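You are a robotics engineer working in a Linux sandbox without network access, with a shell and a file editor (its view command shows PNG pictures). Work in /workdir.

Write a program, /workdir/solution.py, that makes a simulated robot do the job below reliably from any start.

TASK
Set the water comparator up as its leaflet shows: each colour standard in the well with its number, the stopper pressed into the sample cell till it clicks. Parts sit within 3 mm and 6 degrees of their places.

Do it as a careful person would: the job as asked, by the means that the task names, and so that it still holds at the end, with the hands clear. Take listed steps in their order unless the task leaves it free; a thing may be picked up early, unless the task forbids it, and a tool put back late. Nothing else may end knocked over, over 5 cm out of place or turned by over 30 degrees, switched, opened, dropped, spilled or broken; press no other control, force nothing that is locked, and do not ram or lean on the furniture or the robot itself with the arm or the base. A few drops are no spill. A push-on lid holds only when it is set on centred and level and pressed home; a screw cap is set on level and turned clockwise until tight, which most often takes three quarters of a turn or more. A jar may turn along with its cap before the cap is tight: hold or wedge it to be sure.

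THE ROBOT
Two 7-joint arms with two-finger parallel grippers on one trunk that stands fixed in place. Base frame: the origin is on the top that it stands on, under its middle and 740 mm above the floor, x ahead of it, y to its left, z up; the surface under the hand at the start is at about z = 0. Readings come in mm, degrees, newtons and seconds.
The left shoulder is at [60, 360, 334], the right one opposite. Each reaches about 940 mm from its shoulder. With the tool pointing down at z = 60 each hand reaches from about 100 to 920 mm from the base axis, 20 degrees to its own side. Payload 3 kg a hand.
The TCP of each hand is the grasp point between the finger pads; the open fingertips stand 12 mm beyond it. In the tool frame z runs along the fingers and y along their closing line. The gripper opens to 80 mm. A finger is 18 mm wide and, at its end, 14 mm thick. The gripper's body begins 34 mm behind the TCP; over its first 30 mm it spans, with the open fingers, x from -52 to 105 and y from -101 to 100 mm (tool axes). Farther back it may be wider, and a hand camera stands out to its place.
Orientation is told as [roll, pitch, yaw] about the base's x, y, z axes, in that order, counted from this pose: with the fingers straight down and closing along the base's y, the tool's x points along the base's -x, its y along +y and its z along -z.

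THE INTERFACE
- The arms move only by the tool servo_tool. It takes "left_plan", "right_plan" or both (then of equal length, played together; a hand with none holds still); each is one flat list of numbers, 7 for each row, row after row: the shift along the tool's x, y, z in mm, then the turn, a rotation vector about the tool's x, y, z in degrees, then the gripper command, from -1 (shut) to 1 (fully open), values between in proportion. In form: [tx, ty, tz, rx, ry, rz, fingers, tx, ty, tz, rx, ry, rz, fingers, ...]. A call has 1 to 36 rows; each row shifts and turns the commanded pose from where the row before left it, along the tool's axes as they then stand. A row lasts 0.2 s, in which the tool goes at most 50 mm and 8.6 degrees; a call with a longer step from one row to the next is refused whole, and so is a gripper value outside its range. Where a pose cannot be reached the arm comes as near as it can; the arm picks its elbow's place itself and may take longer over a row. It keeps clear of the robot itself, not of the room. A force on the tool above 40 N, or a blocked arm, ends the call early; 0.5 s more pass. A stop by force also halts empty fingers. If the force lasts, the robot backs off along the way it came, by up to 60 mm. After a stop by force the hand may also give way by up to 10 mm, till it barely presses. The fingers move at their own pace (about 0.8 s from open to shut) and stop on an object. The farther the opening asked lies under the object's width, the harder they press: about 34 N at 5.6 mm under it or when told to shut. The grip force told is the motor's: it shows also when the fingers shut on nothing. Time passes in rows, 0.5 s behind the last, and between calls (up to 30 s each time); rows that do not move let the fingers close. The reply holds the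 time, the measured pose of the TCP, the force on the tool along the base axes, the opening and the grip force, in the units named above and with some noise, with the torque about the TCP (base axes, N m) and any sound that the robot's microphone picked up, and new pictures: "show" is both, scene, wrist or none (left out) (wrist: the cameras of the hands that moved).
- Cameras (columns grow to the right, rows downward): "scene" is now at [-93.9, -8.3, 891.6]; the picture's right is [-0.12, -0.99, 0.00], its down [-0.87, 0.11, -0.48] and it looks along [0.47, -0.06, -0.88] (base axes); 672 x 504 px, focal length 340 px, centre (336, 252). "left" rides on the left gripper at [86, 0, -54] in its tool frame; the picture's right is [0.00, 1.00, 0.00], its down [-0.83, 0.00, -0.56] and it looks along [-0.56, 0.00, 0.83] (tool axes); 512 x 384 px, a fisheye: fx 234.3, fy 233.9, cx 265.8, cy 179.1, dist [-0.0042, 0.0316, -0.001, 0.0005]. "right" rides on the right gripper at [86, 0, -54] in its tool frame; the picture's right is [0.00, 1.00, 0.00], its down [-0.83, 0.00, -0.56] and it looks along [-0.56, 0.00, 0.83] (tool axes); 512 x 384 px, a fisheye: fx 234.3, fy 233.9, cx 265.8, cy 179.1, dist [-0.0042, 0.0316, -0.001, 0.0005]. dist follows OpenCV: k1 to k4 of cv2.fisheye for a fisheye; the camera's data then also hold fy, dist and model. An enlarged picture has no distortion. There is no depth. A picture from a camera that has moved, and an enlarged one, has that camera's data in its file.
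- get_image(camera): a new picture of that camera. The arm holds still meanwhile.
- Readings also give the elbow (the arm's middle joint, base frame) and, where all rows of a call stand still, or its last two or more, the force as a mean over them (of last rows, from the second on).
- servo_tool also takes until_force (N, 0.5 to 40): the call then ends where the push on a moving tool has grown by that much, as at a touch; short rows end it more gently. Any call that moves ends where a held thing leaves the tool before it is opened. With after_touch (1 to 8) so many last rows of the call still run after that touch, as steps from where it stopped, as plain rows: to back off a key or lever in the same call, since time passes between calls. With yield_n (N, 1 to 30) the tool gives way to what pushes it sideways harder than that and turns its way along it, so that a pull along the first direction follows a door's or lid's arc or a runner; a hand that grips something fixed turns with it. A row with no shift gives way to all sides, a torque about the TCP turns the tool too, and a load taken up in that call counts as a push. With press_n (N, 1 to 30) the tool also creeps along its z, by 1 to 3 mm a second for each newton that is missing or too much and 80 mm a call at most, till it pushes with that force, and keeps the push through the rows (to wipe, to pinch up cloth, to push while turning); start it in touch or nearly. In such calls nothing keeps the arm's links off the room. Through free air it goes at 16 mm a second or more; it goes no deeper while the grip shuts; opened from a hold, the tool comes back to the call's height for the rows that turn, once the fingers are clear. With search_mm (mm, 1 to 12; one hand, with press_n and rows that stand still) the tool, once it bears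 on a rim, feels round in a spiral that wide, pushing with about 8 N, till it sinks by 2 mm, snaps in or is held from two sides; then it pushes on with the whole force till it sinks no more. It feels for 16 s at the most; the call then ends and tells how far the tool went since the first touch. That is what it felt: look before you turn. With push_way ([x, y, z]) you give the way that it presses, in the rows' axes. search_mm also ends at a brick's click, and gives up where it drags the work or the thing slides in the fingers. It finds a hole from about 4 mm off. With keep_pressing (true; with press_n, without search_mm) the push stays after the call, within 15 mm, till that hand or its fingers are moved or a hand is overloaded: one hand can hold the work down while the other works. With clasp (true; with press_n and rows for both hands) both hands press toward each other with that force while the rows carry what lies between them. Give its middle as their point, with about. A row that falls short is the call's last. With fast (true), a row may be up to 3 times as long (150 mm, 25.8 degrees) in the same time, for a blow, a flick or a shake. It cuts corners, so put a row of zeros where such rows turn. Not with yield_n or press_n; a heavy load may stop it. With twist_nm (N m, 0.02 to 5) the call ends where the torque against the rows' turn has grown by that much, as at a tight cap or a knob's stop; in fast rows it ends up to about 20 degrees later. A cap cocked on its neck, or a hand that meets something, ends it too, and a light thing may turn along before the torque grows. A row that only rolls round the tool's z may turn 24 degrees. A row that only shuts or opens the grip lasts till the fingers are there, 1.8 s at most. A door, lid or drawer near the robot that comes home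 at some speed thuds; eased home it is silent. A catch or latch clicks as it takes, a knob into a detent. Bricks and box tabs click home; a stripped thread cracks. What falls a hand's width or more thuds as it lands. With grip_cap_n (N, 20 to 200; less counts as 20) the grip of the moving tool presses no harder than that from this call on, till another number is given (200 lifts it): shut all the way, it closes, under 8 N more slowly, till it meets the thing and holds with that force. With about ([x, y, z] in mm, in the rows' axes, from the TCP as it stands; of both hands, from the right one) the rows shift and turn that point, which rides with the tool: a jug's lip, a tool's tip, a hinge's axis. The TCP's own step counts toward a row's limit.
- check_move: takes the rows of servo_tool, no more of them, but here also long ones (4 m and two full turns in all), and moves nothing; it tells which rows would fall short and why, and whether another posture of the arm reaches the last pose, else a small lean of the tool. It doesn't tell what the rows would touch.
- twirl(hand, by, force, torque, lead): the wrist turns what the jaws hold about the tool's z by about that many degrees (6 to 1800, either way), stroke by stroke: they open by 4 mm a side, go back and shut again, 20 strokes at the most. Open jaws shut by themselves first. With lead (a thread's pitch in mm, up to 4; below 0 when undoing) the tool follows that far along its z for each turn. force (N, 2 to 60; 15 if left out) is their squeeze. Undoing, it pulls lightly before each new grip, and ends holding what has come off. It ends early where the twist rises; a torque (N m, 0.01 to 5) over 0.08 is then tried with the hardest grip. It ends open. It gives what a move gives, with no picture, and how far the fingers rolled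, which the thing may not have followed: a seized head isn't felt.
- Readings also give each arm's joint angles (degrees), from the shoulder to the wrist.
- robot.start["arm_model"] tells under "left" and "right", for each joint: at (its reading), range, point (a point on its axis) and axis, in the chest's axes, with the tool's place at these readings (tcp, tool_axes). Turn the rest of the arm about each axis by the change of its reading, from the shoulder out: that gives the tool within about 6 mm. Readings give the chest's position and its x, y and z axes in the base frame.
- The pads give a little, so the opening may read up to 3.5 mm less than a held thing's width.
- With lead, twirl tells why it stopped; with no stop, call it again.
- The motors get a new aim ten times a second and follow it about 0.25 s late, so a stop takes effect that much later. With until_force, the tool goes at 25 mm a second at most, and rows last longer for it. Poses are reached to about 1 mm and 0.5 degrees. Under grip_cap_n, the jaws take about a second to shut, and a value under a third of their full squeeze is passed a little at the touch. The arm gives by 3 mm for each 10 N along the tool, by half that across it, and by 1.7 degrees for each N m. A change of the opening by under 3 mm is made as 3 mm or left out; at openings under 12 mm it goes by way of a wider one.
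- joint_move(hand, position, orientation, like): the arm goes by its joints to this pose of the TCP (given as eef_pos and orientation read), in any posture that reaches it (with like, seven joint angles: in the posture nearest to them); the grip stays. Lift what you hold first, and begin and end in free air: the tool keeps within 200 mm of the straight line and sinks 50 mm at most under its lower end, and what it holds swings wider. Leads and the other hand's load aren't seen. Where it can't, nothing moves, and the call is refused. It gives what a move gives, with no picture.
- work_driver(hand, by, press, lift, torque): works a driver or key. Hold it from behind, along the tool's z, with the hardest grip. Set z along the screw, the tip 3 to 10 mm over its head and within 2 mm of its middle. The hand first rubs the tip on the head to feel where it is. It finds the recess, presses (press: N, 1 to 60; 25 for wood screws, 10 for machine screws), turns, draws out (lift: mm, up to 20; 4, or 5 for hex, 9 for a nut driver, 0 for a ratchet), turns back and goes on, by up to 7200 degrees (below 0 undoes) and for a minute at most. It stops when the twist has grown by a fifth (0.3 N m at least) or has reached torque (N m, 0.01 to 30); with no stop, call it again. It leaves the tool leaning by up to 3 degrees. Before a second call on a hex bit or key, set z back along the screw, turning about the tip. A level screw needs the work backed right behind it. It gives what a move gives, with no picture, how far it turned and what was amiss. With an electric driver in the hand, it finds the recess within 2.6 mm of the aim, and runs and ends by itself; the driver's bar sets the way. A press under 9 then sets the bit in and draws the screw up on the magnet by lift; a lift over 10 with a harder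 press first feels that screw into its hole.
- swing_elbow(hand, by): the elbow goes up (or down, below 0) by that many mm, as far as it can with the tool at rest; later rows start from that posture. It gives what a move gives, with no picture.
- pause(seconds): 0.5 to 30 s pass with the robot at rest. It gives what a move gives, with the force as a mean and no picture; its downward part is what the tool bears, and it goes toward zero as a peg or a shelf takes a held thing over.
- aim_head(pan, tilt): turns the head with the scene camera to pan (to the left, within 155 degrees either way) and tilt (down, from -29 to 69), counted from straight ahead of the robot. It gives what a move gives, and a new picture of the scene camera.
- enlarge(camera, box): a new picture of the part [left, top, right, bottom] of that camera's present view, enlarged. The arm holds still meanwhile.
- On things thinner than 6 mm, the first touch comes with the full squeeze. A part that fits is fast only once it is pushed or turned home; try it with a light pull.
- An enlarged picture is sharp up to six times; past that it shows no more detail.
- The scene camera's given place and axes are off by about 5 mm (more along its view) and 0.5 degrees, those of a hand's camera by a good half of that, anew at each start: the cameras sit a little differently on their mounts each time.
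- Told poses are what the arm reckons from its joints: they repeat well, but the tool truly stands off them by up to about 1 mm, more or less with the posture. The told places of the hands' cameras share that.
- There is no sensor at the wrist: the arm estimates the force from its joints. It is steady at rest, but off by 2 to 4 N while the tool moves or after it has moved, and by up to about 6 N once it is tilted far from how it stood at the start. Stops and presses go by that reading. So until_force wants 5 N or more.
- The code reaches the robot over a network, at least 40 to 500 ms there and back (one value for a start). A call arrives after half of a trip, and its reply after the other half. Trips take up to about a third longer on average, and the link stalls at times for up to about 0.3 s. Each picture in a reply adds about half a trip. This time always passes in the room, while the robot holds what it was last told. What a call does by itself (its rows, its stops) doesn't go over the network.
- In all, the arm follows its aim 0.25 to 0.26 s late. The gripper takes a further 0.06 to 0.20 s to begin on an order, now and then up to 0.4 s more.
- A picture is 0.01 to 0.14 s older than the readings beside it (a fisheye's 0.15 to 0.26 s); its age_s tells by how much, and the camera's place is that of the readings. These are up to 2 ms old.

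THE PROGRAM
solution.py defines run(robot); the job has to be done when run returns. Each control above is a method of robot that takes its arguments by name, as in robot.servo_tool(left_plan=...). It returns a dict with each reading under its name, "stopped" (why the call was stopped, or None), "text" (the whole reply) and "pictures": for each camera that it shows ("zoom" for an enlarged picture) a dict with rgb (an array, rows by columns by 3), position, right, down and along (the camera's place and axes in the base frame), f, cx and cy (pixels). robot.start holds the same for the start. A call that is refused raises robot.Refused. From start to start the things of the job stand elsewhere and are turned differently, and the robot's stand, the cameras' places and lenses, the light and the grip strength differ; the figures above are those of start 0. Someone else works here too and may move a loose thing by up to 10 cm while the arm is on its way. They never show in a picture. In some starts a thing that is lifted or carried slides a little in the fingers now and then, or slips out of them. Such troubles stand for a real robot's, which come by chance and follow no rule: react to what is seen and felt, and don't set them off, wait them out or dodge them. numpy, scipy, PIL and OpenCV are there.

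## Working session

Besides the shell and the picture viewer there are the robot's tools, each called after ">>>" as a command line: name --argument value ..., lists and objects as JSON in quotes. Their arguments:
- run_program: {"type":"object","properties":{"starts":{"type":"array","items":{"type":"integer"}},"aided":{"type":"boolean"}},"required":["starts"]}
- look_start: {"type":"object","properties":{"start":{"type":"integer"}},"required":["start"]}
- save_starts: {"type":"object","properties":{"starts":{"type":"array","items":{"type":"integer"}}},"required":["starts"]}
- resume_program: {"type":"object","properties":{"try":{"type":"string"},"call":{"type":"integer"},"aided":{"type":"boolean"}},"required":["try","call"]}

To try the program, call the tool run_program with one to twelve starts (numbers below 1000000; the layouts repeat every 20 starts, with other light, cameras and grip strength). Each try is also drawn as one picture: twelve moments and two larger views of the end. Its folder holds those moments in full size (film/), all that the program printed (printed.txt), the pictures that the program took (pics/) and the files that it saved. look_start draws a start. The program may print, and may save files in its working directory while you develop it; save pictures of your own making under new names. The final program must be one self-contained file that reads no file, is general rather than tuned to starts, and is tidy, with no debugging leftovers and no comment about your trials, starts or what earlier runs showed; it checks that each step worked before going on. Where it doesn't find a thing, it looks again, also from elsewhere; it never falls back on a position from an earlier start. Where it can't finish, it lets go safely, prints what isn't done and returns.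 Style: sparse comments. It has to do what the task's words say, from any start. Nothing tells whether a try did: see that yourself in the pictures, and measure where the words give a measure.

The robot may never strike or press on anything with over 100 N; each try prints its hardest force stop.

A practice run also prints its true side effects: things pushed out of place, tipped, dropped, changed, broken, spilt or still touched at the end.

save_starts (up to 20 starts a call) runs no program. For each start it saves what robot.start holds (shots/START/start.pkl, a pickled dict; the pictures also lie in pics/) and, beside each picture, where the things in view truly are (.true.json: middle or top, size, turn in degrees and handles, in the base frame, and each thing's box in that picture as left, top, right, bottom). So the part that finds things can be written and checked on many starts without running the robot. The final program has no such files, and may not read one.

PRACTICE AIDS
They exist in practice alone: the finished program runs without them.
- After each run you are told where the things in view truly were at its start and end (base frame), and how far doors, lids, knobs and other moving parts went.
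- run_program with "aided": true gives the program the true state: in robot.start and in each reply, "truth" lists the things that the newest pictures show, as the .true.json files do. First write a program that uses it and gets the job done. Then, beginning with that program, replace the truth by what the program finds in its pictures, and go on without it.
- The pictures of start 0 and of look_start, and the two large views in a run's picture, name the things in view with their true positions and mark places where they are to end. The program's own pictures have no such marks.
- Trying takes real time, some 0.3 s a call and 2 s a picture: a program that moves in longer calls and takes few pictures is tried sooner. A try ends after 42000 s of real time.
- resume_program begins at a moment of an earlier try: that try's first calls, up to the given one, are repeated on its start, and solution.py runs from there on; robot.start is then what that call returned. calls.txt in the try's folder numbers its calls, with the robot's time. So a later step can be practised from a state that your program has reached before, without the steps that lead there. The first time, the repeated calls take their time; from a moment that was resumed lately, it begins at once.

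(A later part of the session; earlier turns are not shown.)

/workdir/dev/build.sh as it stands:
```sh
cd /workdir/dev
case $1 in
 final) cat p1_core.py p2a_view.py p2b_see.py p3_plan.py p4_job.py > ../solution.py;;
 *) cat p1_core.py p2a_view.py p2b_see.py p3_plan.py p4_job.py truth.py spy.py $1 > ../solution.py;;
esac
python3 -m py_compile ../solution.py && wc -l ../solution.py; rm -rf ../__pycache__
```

```bash
cd /workdir; sh dev/build.sh final; python3 dev/lint.py; wc -l solution.py
```

```text
1796 ../solution.py
unused globals []
['# ---------------------------------------------------------------- geometry', '# ---------------------------------------------------------------- arms', '# ---------------------------------------------------------------- pictures', '# ---------------------------------------------------------------- fixtures', "# Each label on the block: the middle of its ink, half its width and the ink's area.", '# ---------------------------------------------------------------- parts', '# ---------------------------------------------------------------- planning', '# ---------------------------------------------------------------- looking', "            # Seen edge on, the screen doesn't show where its ends are.", '# ---------------------------------------------------------------- the job', "            # The hand's camera sees it edge on, so the next survey is its check."]
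1796 solution.py
```

```bash
cd /workdir; sed -n 1,620p solution.py
```

```text
"""Sets up the water comparator in the leaflet's order: cell, stopper, six standards, screen."""
from contextlib import suppress
from dataclasses import dataclass
from functools import lru_cache
from itertools import islice, product

import cv2
import numpy as np
from scipy.optimize import least_squares
from scipy.spatial.transform import Rotation

norm = np.linalg.norm
inv = np.linalg.inv
UP = np.array([0.0, 0.0, 1.0])
DOWN = np.diag([-1.0, 1.0, -1.0])

BOARD_TOP, RACK_TOP, BLOCK_TOP = 12.0, 36.0, 52.0
WELL_DEPTH = 28.0
SLOT_X = 40.5
CAMERA = np.array([86.0, 0.0, -54.0])
HOVER = 45.0
SLIDE = 15.0
PARK = 135.0
MEETING = (480.0, 0.0, 330.0)
WHITE, BOARD_BLUE = (None, 0, 0), (208, 25, 0.2)


class Trouble(Exception):
    """A step did not work out."""


class DeadEnd(Trouble):
    """There is no use in trying again right now."""


@dataclass(frozen=True)
class Part:
    """A part's frame lies in the middle of its foot, with z along its height.

    seat is that point in the block's frame (mouth of the sample well, x to the slot).
    colour is a hue, how far it may stray, and the saturation that it has at least.
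    """
    name: str
    radius: float
    height: float
    grip_height: float
    seat: tuple
    colour: tuple = WHITE
    length: float = 0.0


CELL = Part('sample cell', 12.0, 62.0, 53.0, (0, 0, -WELL_DEPTH))
STOPPER = Part('stopper', 12.0, 19.0, 20.5, (0, 0, 26.0), (3, 12, 0.35))
STANDARDS = tuple(
    Part(f'{name} standard', 8.0, 74.0, 68.0, (0, y, -WELL_DEPTH), colour)
    for name, y, colour in (('orange', 116, (22, 11, 0.45)), ('yellow', 79, (48, 14, 0.45)),
                            ('green', 42, (115, 32, 0.28)), ('teal', -42, (176, 17, 0.3)),
                            ('blue', -79, (229, 14, 0.35)), ('purple', -116, (280, 30, 0.22))))
SCREEN = Part('opal screen', 2.0, 70.0, 61.0, (SLOT_X, 0, -WELL_DEPTH), length=200.0)
PARTS = (CELL, STOPPER, *STANDARDS, SCREEN)
SEEN = {part: 0.7 if part is SCREEN else 0.52 for part in PARTS}


# ---------------------------------------------------------------- geometry

def unit(v):
    return v / (norm(v, axis=-1, keepdims=True) + 1e-12)


def wrap(degrees):
    return (degrees + 180) % 360 - 180


def turn(yaw=0.0, pitch=0.0, roll=0.0):
    return Rotation.from_euler('xyz', [roll, pitch, yaw], degrees=True).as_matrix()


def frame(place=(0, 0, 0), axes=np.eye(3)):
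    pose = np.eye(4)
    pose[:3, :3], pose[:3, 3] = axes, place
    return pose


def tool_frame(place, yaw=0.0, pitch=0.0, roll=0.0):
    return frame(place, turn(yaw, pitch, roll) @ DOWN)


def axis_frame(foot, axis, side):
    side = unit(side - axis * (side @ axis))
    return frame(foot, np.column_stack([np.cross(side, axis), side, axis]))


def shifted(pose, by):
    return frame(pose[:3, 3] + by, pose[:3, :3])


def spun(pose, degrees):
    return frame(pose[:3, 3], turn(degrees) @ pose[:3, :3])


def above(tool, rise):
    """The tool drawn back upward, keeping what lies between the fingers between them."""
    return shifted(tool, rise * unit(UP - tool[:3, 1] * tool[2, 1]))


def gap(a, b):
    return norm(a[:3, 3] - b[:3, 3])


def carried(pose, points):
    return np.asarray(points, float) @ pose[:3, :3].T + pose[:3, 3]


def heading(pose):
    return np.degrees(np.arctan2(-pose[0, 1], pose[1, 1]))


def lean(pose):
    return np.degrees(np.arccos(np.clip(pose[2, 2], -1, 1)))


def angle_between(a, b):
    return np.degrees(Rotation.from_matrix(a[:3, :3].T @ b[:3, :3]).magnitude())


def middle(part, pose):
    return carried(pose, (0, 0, part.height / 2))


def alike(a, b, within):
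    return gap(a, b) < within and a[:3, 2] @ b[:3, 2] > 0.98


def follow(part, before, after):
    """The shift and turn on the bench that take a part from one pose to the other."""
    yaw = 0.0
    if part.length or 15 < lean(before) < 165:
        a, b = (pose[:2, 0 if part.length else 2] @ (1, 1j) for pose in (before, after))
        yaw = (np.degrees(np.angle(b / a)) + 90) % 180 - 90
    return frame(middle(part, after), turn(yaw)) @ frame(-middle(part, before))


def grid(low, high, step):
    """Points of the plane z = 0, laid out as a picture."""
    x, y = (np.arange(a, b + step / 2, step) for a, b in zip(low, high))
    return np.stack(np.meshgrid(x, y, [0.0], indexing='ij'), -1)[:, :, 0]


def box_skin(low, high, step):
    spans = [np.linspace(a, b, int(np.ceil((b - a) / step)) + 1) for a, b in zip(low, high)]
    points = np.stack(np.meshgrid(*spans), -1).reshape(-1, 3)
    return points[(np.isclose(points, low) | np.isclose(points, high)).any(1)]


@lru_cache(None)
def hand_skin(opening):
    """Points on the hand, in the tool's frame."""
    w = opening / 2
    shank = box_skin((-10, w + 6, -34), (10, w + 14, -5), 4)
    shank[:, 1] += np.interp(shank[:, 2], (-23, -5), (13, 0))
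    finger = np.vstack([box_skin((-9, w, -6), (9, w + 14, 12), 4), shank])
    body = [((-15, -98, -44), (15, 98, -34), 7), ((-22, -102, -70), (22, 102, -44), 9),
            ((-30, -102, -112), (30, 102, -70), 14), ((-52, -17, -82), (-28, 17, -44), 7),
            ((72, -15, -82), (108, 15, -46), 7), ((25, -8, -105), (75, 8, -68), 9),
            ((-46, -60, -180), (46, 60, -112), 18), ((-60, -60, -280), (60, 60, -180), 24)]
    return np.vstack([finger, finger * (1, -1, 1)] + [box_skin(*b) for b in body])


@lru_cache(None)
def part_skin(part):
    if part.length:
        half = part.length / 2
        return box_skin((-half, -part.radius, 0), (half, part.radius, part.height), 7)
    a, z = np.meshgrid(np.linspace(0, 2 * np.pi, 13)[1:], np.linspace(0, part.height, 11))
    return np.stack([part.radius * np.cos(a), part.radius * np.sin(a), z], -1).reshape(-1, 3)


def resting(part, tilt, yaw=0.0):
    """The pose of a part that leans by that much, with its middle over the origin and its lowest point at z = 0."""
    pose = frame(axes=turn(yaw, 0, tilt) if part.length else turn(yaw, tilt)) @ frame((0, 0, -part.height / 2))
    return shifted(pose, -carried(pose, part_skin(part))[:, 2].min() * UP)


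def box(pose, low, high):
    back, mid, half = inv(pose), np.add(low, high) / 2, np.subtract(high, low) / 2

    def distance(points):
        d = np.abs(carried(back, points) - mid) - half
        return norm(np.maximum(d, 0), axis=1) + np.minimum(d.max(1), 0)
    return distance


def rod(pose, radius, height):
    back = inv(pose)

    def distance(points):
        p = carried(back, points)
        side = np.hypot(p[:, 0], p[:, 1]) - radius
        end = np.abs(p[:, 2] - height / 2) - height / 2
        return np.hypot(np.maximum(side, 0), np.maximum(end, 0)) + np.minimum(np.maximum(side, end), 0)
    return distance


def solid(part, pose):
    if part.length:
        half = part.length / 2
        return box(pose, (-half, -part.radius, 0), (half, part.radius, part.height))
    return rod(pose, part.radius, part.height)


def clearance(points, solids):
    return min(float(distance(points).min()) for distance in solids)


def unhidden(eye, points, solids):
    steps = np.concatenate([np.arange(1, 40, 2.5), np.arange(40, 130, 3)])
    rays = points[:, None] + unit(eye - points)[:, None] * steps[:, None]
    free = np.ones(len(points), bool)
    for distance in solids:
        free &= distance(rays.reshape(-1, 3)).reshape(len(points), -1).min(1) > -0.5
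    return free


class Bench:
    """Where things were last seen. The board's frame lies in the middle of its underside."""

    def __init__(self):
        self.board = self.block = self.leaflet = None
        self.parts = {}

    def seat(self, part):
        return self.block @ frame(part.seat, turn(90 if part.length else 0))

    def seated(self, part):
        return part in self.parts and alike(self.parts[part], self.seat(part), 6)

    def sockets(self, part):
        """The poses in which a part can stand in a holder or a hole."""
        if part is SCREEN:
            caught = [self.seat(part) @ frame((-2 * end, 0, WELL_DEPTH / 2), turn(0, 8 * end)) for end in (1, -1)]
            return [self.board @ frame((95, -200, BOARD_TOP), turn(90)), self.seat(part), *caught]
        if part not in STANDARDS:
            return [self.seat(part)]
        holes = [self.board @ frame((x, y, BOARD_TOP)) for x in (-55, 20) for y in (199, 247, 295)]
        return holes + [self.seat(standard) for standard in STANDARDS]

    def ground(self):
        return [lambda points: points[:, 2], box(self.board, (-130, -350, 0), (130, 350, BOARD_TOP))]

    def fixtures(self):
        solids = [box(self.block, (-34, -137, -40), (54, 137, 0)),
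                  box(self.board, (-75, 175, 0), (40, 319, RACK_TOP)),
                  box(self.leaflet, (0, -215, 0), (150, 215, 308))]
        return solids + [box(self.board, (84, y - 12, 0), (106, y + 12, 30)) for y in (-140, -260)]

    def obstacles(self, but=()):
        return self.fixtures() + [solid(p, pose) for p, pose in self.parts.items() if p not in but]

    def blinds(self, part):
        """What can hide a part."""
        return self.ground() + self.obstacles(but=(part, CELL))

    def exposed(self, part, pose, eye):
        """The share of a part's upper half that can be seen from there."""
        points = carried(pose, part_skin(part))
        return unhidden(eye, points[points[:, 2] >= np.median(points[:, 2])], self.blinds(part)).mean()

    def around(self, place, reach, step=3):
        centre = carried(inv(self.board), place)[:2]
        return self.places(centre - reach, centre + reach, step)

    def places(self, low, high, step):
        """A grid over a stretch of the board's frame, on whatever carries a thing there."""
        points = carried(self.board, grid(low, high, step).reshape(-1, 3))
        points[:, 2] = self.floor(points)
        return points

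    def underside(self, part, pose):
        return carried(pose, part_skin(part))[:, 2].min()

    def levels(self, part, pose):
        """The pose on each level that may carry a part which is seen about there."""
        if any(alike(pose, socket, 6) for socket in self.sockets(part)):
            return [pose]
        heights = np.unique(self.floor(middle(part, pose) + grid((-10, -10), (10, 10), 10).reshape(-1, 3)))
        return [shifted(pose, (height - self.underside(part, pose)) * UP) for height in heights]

    def carries(self, part, pose):
        """Whether a part could rest like this: on something, and not in it."""
        core = carried(pose, (part_skin(part) - (0, 0, part.height / 2)) * 0.6 + (0, 0, part.height / 2))
        under = self.floor(core).max()
        return abs(under - self.underside(part, pose)) < 4

    def floor(self, points):
        """The height of whatever carries a thing at these places."""
        points = np.atleast_2d(points)
        height = np.zeros(len(points))
        for pose, low, high, top in ((self.board, (-130, -350), (130, 350), BOARD_TOP),
                                     (self.board, (-75, 175), (40, 319), RACK_TOP),
                                     (self.block, (-32, -135), (52, 135), BLOCK_TOP)):
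            p = carried(inv(pose), points)[:, :2]
            height[((p > low) & (p < high)).all(1)] = top
        return height


# ---------------------------------------------------------------- arms

class Link:
    """The robot's controls, with the newest readings and what was heard."""

    def __init__(self, robot):
        self.robot, self.now, self.sounds = robot, robot.start, []

    def __call__(self, control, **arguments):
        try:
            reply = getattr(self.robot, control)(**arguments)
        except self.robot.Refused as refusal:
            raise Trouble(f'{control} was refused: {refusal}') from refusal
        if 'left_eef_pos' in reply:
            self.now = reply
        self.sounds += [line for line in reply['text'].splitlines() if line.startswith('heard')]
        return reply


class Arm:
    def __init__(self, link, side):
        self.link, self.side = link, side
        self.sign = 1 if side == 'left' else -1
        start = link.robot.start
        model = start['arm_model'][side]
        chest = frame(start['chest position'], np.array(start['chest axes']).T)
        self.zero = np.radians(model['at'])
        self.limits = np.array(model['range'])
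        self.pivots = carried(chest, model['point'])
        self.axes = unit(np.array(model['axis']) @ chest[:3, :3].T)
        self.home = chest @ frame(model['tcp'], Rotation.from_matrix(np.array(model['tool_axes']).T).as_matrix())
        self.shoulder = self.pivots[0]
        self.fingers = 1.0
        self.load = None

    def read(self, name):
        return self.link.now[f'{self.side}_{name}']

    @property
    def pose(self):
        roll, pitch, yaw = self.read('orientation')
        return tool_frame(self.read('eef_pos'), yaw, pitch, roll)

    @property
    def opening(self):
        return self.read('grip_width')

    @property
    def parked(self):
        return self.bearing(self.pose[:3, 3]) * self.sign > PARK - 5 and self.pose[2, 3] > 330

    def bearing(self, place):
        d = np.asarray(place) - self.shoulder
        return np.degrees(np.arctan2(d[..., 1], d[..., 0]))

    def aloft(self, bearing):
        return tool_frame(self.shoulder * (1, 1, 0) + turn(bearing) @ (420, 0, 350), bearing)

    def angles(self, pose):
        """Yaw, pitch and roll, with the yaw unwrapped into the last joint's range."""
        roll, pitch, yaw = Rotation.from_matrix(pose[:3, :3] @ DOWN).as_euler('xyz', degrees=True)
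        mid = self.bearing(pose[:3, 3] - 200 * pose[:3, 2]) - 45 * self.sign
        return np.array([mid + wrap(yaw - mid), pitch, roll])

    def chain(self, q):
        rot, off = np.tile(np.eye(3), (len(q), 1, 1)), np.zeros((len(q), 3))
        pivots, axes = [], []
        for pivot, axis, angle in zip(self.pivots, self.axes, (q - self.zero).T):
            pivots.append(rot @ pivot + off)
            axes.append(rot @ axis)
            rot = rot @ Rotation.from_rotvec(np.outer(angle, axis)).as_matrix()
            off = pivots[-1] - rot @ pivot
        return rot @ self.home[:3, 3] + off, rot @ self.home[:3, :3], np.stack(pivots, 1), np.stack(axes, 1)

    def postures(self, poses):
        """Elbow-up joint angles for these tool poses, whether they reach, and the joints' places."""
        poses = np.asarray(poses)
        bearing = self.bearing(poses[:, :3, 3] - 200 * poses[:, :3, 2])
        yaw = np.array([self.angles(pose)[0] for pose in poses])
        q = np.tile([0.0, 0, 0, 120, 0, 60, 0], (len(poses), 1))
        q[:, 0], q[:, 6] = -self.sign * bearing, self.sign * (yaw - bearing)
        q, free = np.radians(q), [0, 1, 3, 4, 5, 6]
        for _ in range(25):
            place, rot, pivots, axes = self.chain(q)
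            twist = Rotation.from_matrix(poses[:, :3, :3] @ rot.transpose(0, 2, 1)).as_rotvec()
            miss = np.hstack([(poses[:, :3, 3] - place) / 300, twist])
            rates = np.concatenate([np.cross(axes, place[:, None] - pivots) / 300, axes], 2)[:, free]
            step = np.linalg.solve(rates @ rates.transpose(0, 2, 1) + 0.002 * np.eye(6), rates @ miss[..., None])
            q[:, free] += np.clip(step[..., 0], -0.4, 0.4)
        return np.degrees(q), norm(miss, axis=1) < 0.005, pivots

    def strain(self, poses, room):
        """0 for tool poses that the arm takes easily, more near its limits, inf beyond them."""
        q, reached, pivots = self.postures(poses)
        spare = np.minimum(q - self.limits[:, 0], self.limits[:, 1] - q)
        spare[:, 3] = np.minimum(spare[:, 3], q[:, 3] - 34)
        spare[:, 4] = 130 - np.abs(q[:, 4])
        from_other = norm((pivots[:, 4:] - self.shoulder * (1, -1, 1))[..., :2], axis=2).min(1)
        spare = np.column_stack([spare, (from_other - 180) / 3])
        cost = (np.maximum(0, 1 - spare / 22) ** 2).sum(1) * 8
        from_room = np.min([distance(pivots[:, 4]) for distance in room], 0)
        return np.where(reached & (spare.min(1) > 5) & (from_room > 85), cost, np.inf)

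    def body(self):
        foot = frame((*self.shoulder[:2], 0))
        return [rod(foot, 105, 200), rod(shifted(foot, 200 * UP), 120, 220)]

    def skin(self):
        """Points on the hand and on its load, which may slide down in the fingers."""
        points = hand_skin(round(max(self.opening, 40 * (self.fingers + 1))))
        if self.load is None:
            return points
        load = carried(self.load.hold, part_skin(self.load.part))
        return np.vstack([points, load, load + (0, 0, SLIDE)])

    def line(self, start, end, step, swing=7.0):
        """Poses from start to end, eased at both ends and bowed away from the shoulder."""
        a, b = self.angles(start), self.angles(end)
        p, q = start[:3, 3], end[:3, 3]
        t = np.linspace(0, 1, 50)[:, None]
        places, angles = p + t * (q - p), a + t * (b - a)
        out = (places - self.shoulder) * (1, 1, 0)
        reach = norm(out, axis=1, keepdims=True)
        places += unit(out) * np.maximum(0, np.minimum(380, reach[0] + t * (reach[-1] - reach[0])) - reach)
        effort = np.maximum(norm(np.diff(places, axis=0), axis=1) / step, norm(b - a) / 49 / swing)
        effort = np.concatenate([[0], np.cumsum(effort)])
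        if effort[-1] < 1:
            return [end]
        pace = np.cumsum([0.4] + [1] * int(np.ceil(effort[-1])) + [0.4])
        marks = pace / pace[-1] * effort[-1]
        samples = np.column_stack([np.interp(marks, effort, c) for c in np.hstack([places, angles]).T])
        return [tool_frame(s[:3], *s[3:]) for s in samples]

    def rows(self, poses):
        rows, last = [], self.pose
        for pose in poses:
            step = inv(last) @ pose
            spin = Rotation.from_matrix(step[:3, :3]).as_rotvec(degrees=True)
            rows += [float(v) for v in (*step[:3, 3], *spin, self.fingers)]
            last = pose
        return rows

    def play(self, poses, show='none', **options):
        """Runs through the poses and gives the last reply. Only a guarded move may end at a touch."""
        while True:
            batch, poses = poses[:36], poses[36:]
            reply = self.link('servo_tool', **{f'{self.side}_plan': self.rows(batch)},
                              show='none' if poses else show, **options)
            if self.load and self.opening < max(self.load.width - 5, 1.5):
                part, self.load = self.load.part, None
                raise Trouble(f'the {part.name} slipped out of the fingers')
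            if reply['stopped'] and not options:
                raise Trouble(f'the {self.side} arm was stopped')
            if reply['stopped']:
                return reply
            if not options and (gap(self.pose, batch[-1]) > 14 or angle_between(self.pose, batch[-1]) > 5):
                raise Trouble(f'the {self.side} arm fell short')
            if not poses:
                return reply

    def move(self, *ends, step=35.0, rest=0, **options):
        poses, last = [], self.pose
        for end in ends:
            poses += self.line(last, end, step)
            last = end
        return self.play(poses + [last] * rest, **options)

    def feel(self, stages, force):
        """Goes straight down by each (distance, step) until something resists. Tells whether it did."""
        drops = np.cumsum(np.concatenate([np.full(int(np.ceil(d / step)), d / np.ceil(d / step))
                                          for d, step in stages if d > 0]))
        return bool(self.play([shifted(self.pose, -d * UP) for d in drops], until_force=force)['stopped'])

    def grip(self, opening):
        """Sets the fingers. The jolt of meeting a part may stop them short, so they get another go."""
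        self.fingers = opening / 40 - 1
        if self.play([self.pose], until_force=40)['stopped']:
            self.play([self.pose], until_force=40)

    def lift_elbow(self):
        if abs(self.read('joint angles')[2]) > 25:
            self.link('swing_elbow', hand=self.side, by=150)

    def reaches(self, *ends):
        poses = [pose for a, b in zip((self.pose, *ends), ends) for pose in self.line(a, b, 400, 60)[1:] or [b]]
        return 'fall short' not in self.link('check_move', **{f'{self.side}_plan': self.rows(poses[:36])})['text']


# ---------------------------------------------------------------- pictures

def told_pose(picture):
    axes = np.column_stack([picture[k] for k in ('right', 'down', 'along')])
    return frame(picture['position'], Rotation.from_matrix(axes).as_matrix())


class View:
    """A picture with its camera, which stands at the told pose unless a better one is given."""

    def __init__(self, picture, pose=None):
        self.rgb = picture['rgb']
        self.pose = told_pose(picture) if pose is None else pose
        self.focal = np.array([picture['f'], picture.get('fy', picture['f'])])
        self.centre = np.array([picture['cx'], picture['cy']]) - 0.5
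        self.dist = picture.get('dist')
        self.size = np.array(self.rgb.shape[1::-1])
        self.layers = {}

    @property
    def eye(self):
        return self.pose[:3, 3]

    def pixels(self, points):
        p = (points - self.eye) @ self.pose[:3, :3]
        if self.dist is None:
            flat = p[..., :2] / np.maximum(p[..., 2:], 1e-3)
        else:
            off = norm(p[..., :2], axis=-1, keepdims=True) + 1e-9
            angle = np.minimum(np.arctan2(off, p[..., 2:]), 1.5)
            flat = p[..., :2] / off * angle * np.polyval([*self.dist[::-1], 1], angle * angle)
        return flat * self.focal + self.centre

    def shows(self, points, border=3):
        uv = self.pixels(points)
        return ((uv > border) & (uv < self.size - 1 - border)).all(-1)

    def scale(self, place):
        """Pixels to the millimetre at a place."""
        return self.focal[0] / norm(place - self.eye)

    def layer(self, key, make):
        if key not in self.layers:
            self.layers[key] = make()
        return self.layers[key]

    def sample(self, image, uv):
        flat = np.clip(uv, -9, 4000).astype(np.float32).reshape(-1, uv.shape[-2], 2)
        parts = [cv2.remap(image, flat[i:i + 30000], None, cv2.INTER_LINEAR) for i in range(0, len(flat), 30000)]
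        return np.concatenate(parts).reshape(uv.shape[:-1] + image.shape[2:])

    def pallor(self, points):
        """The logarithm of the weakest colour channel at each point, which a milky thing raises."""
        def make():
            return np.log(cv2.GaussianBlur(self.rgb.astype(np.float32).min(2), (0, 0), 1) + 20)
        return self.sample(self.layer('pallor', make), self.pixels(points))

    def slopes(self, blur):
        def make():
            if blur > 1:
                return cv2.GaussianBlur(self.slopes(1), (0, 0), np.sqrt(blur * blur - 1)) * blur
            soft = cv2.GaussianBlur(self.rgb.astype(np.float32), (0, 0), 0.8)
            du, dv = (cv2.Scharr(soft, -1, *order) / 10 for order in ((1, 0), (0, 1)))
            return np.dstack([(du * du).mean(2), (du * dv).mean(2), (dv * dv).mean(2)])
        return self.layer(('slopes', blur), make)

    def edges(self, points, tangents, blur, contrast=15.0):
        """How well the picture shows an edge along the tangent at each point, from -1 to 1."""
        uv = self.pixels(points)
        u, v = np.moveaxis(unit(self.pixels(points + 0.3 * tangents) - uv), -1, 0)
        uu, mixed, vv = np.moveaxis(self.sample(self.slopes(blur), uv), -1, 0)
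        along = np.maximum(u * u * uu + 2 * u * v * mixed + v * v * vv, 0)
        step = np.sqrt(np.maximum(uu + vv - along, 0)) - np.sqrt(along)
        return step / (np.abs(step) + contrast)

    def tint(self, points, colour):
        """How well the picture has this colour at each point, from 0 to 1."""
        hue, width, depth = colour

        def make():
            soft = cv2.GaussianBlur(self.rgb.astype(np.float32), (0, 0), 1)
            shade, rich, bright = cv2.split(cv2.cvtColor(soft, cv2.COLOR_RGB2HSV))
            if hue is None:
                pale = np.where(np.abs(wrap(shade - 45)) < 40, 0.5, 0.3)
                return np.clip((pale - rich) / 0.12, 0, 1) * np.clip((bright - 50) / 30, 0, 1)
            near = np.exp(-(wrap(shade - hue) / width) ** 4)
            return near * np.clip((rich / depth - 0.7) * 2, 0, 1) * np.clip((bright - 20) / 25, 0, 1)
        return self.sample(self.layer(colour, make), self.pixels(points))


def top_view(views, low, high, step):
    """Pictures from one eye, later ones over earlier ones, as one that looks straight down."""
    points, eye = grid(low, high, step), views[0].eye
    rgb = np.zeros(points.shape, np.float32)
    for view in views:
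        uv = view.pixels(points)
        share = np.clip(np.minimum(uv, view.size - 1 - uv).min(-1, keepdims=True) / 12, 0, 1)
        rgb += share * (view.sample(view.rgb, uv) - rgb)
    cy, cx = (eye[:2] - low) / step + 0.5
    return View(dict(rgb=rgb, f=eye[2] / step, cx=cx, cy=cy), frame(eye, turn(90, 0, 180)))


def best(scored):
    return max(scored, key=lambda pair: pair[1], default=(None, -1))


def climb(score, spread, blurs, rounds=7, count=160):
    """Finds the offsets that score best, by sampling ever closer round the best ones so far."""
    random = np.random.default_rng(0)
    spread = np.asarray(spread, float)
    mean, shape = np.zeros(len(spread)), np.eye(len(spread))
    for blur in blurs:
        for _ in range(rounds):
            tries = mean + random.standard_normal((count, len(spread))) @ np.linalg.cholesky(shape).T
            tries[0] = mean
            kept = tries[np.argsort(-score(tries * spread, blur))[:count // 6]]
            steps = kept - mean
            shape = 0.25 * shape + 0.75 * steps.T @ steps / len(kept) + 1e-9 * np.eye(len(spread))
            mean = kept.mean(0)
        shape *= 2.5
    return mean * spread, float(score(mean[None] * spread, blurs[-1])[0])


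def nudged(pose, offsets, pivot=(0, 0, 0)):
    """The pose shifted and turned about pivot, in its own axes, by each row of six offsets."""
    steps = np.tile(np.eye(4), (len(offsets), 1, 1))
    steps[:, :3, :3] = Rotation.from_rotvec(offsets[:, 3:], degrees=True).as_matrix()
```

```bash
cd /workdir; mkdir -p dev/v3; cp dev/p*.py dev/v3/; cp solution.py dev/v3/solution.py; grep -n "truth\|open(\|pickle" solution.py
```

```text
(no output)
```

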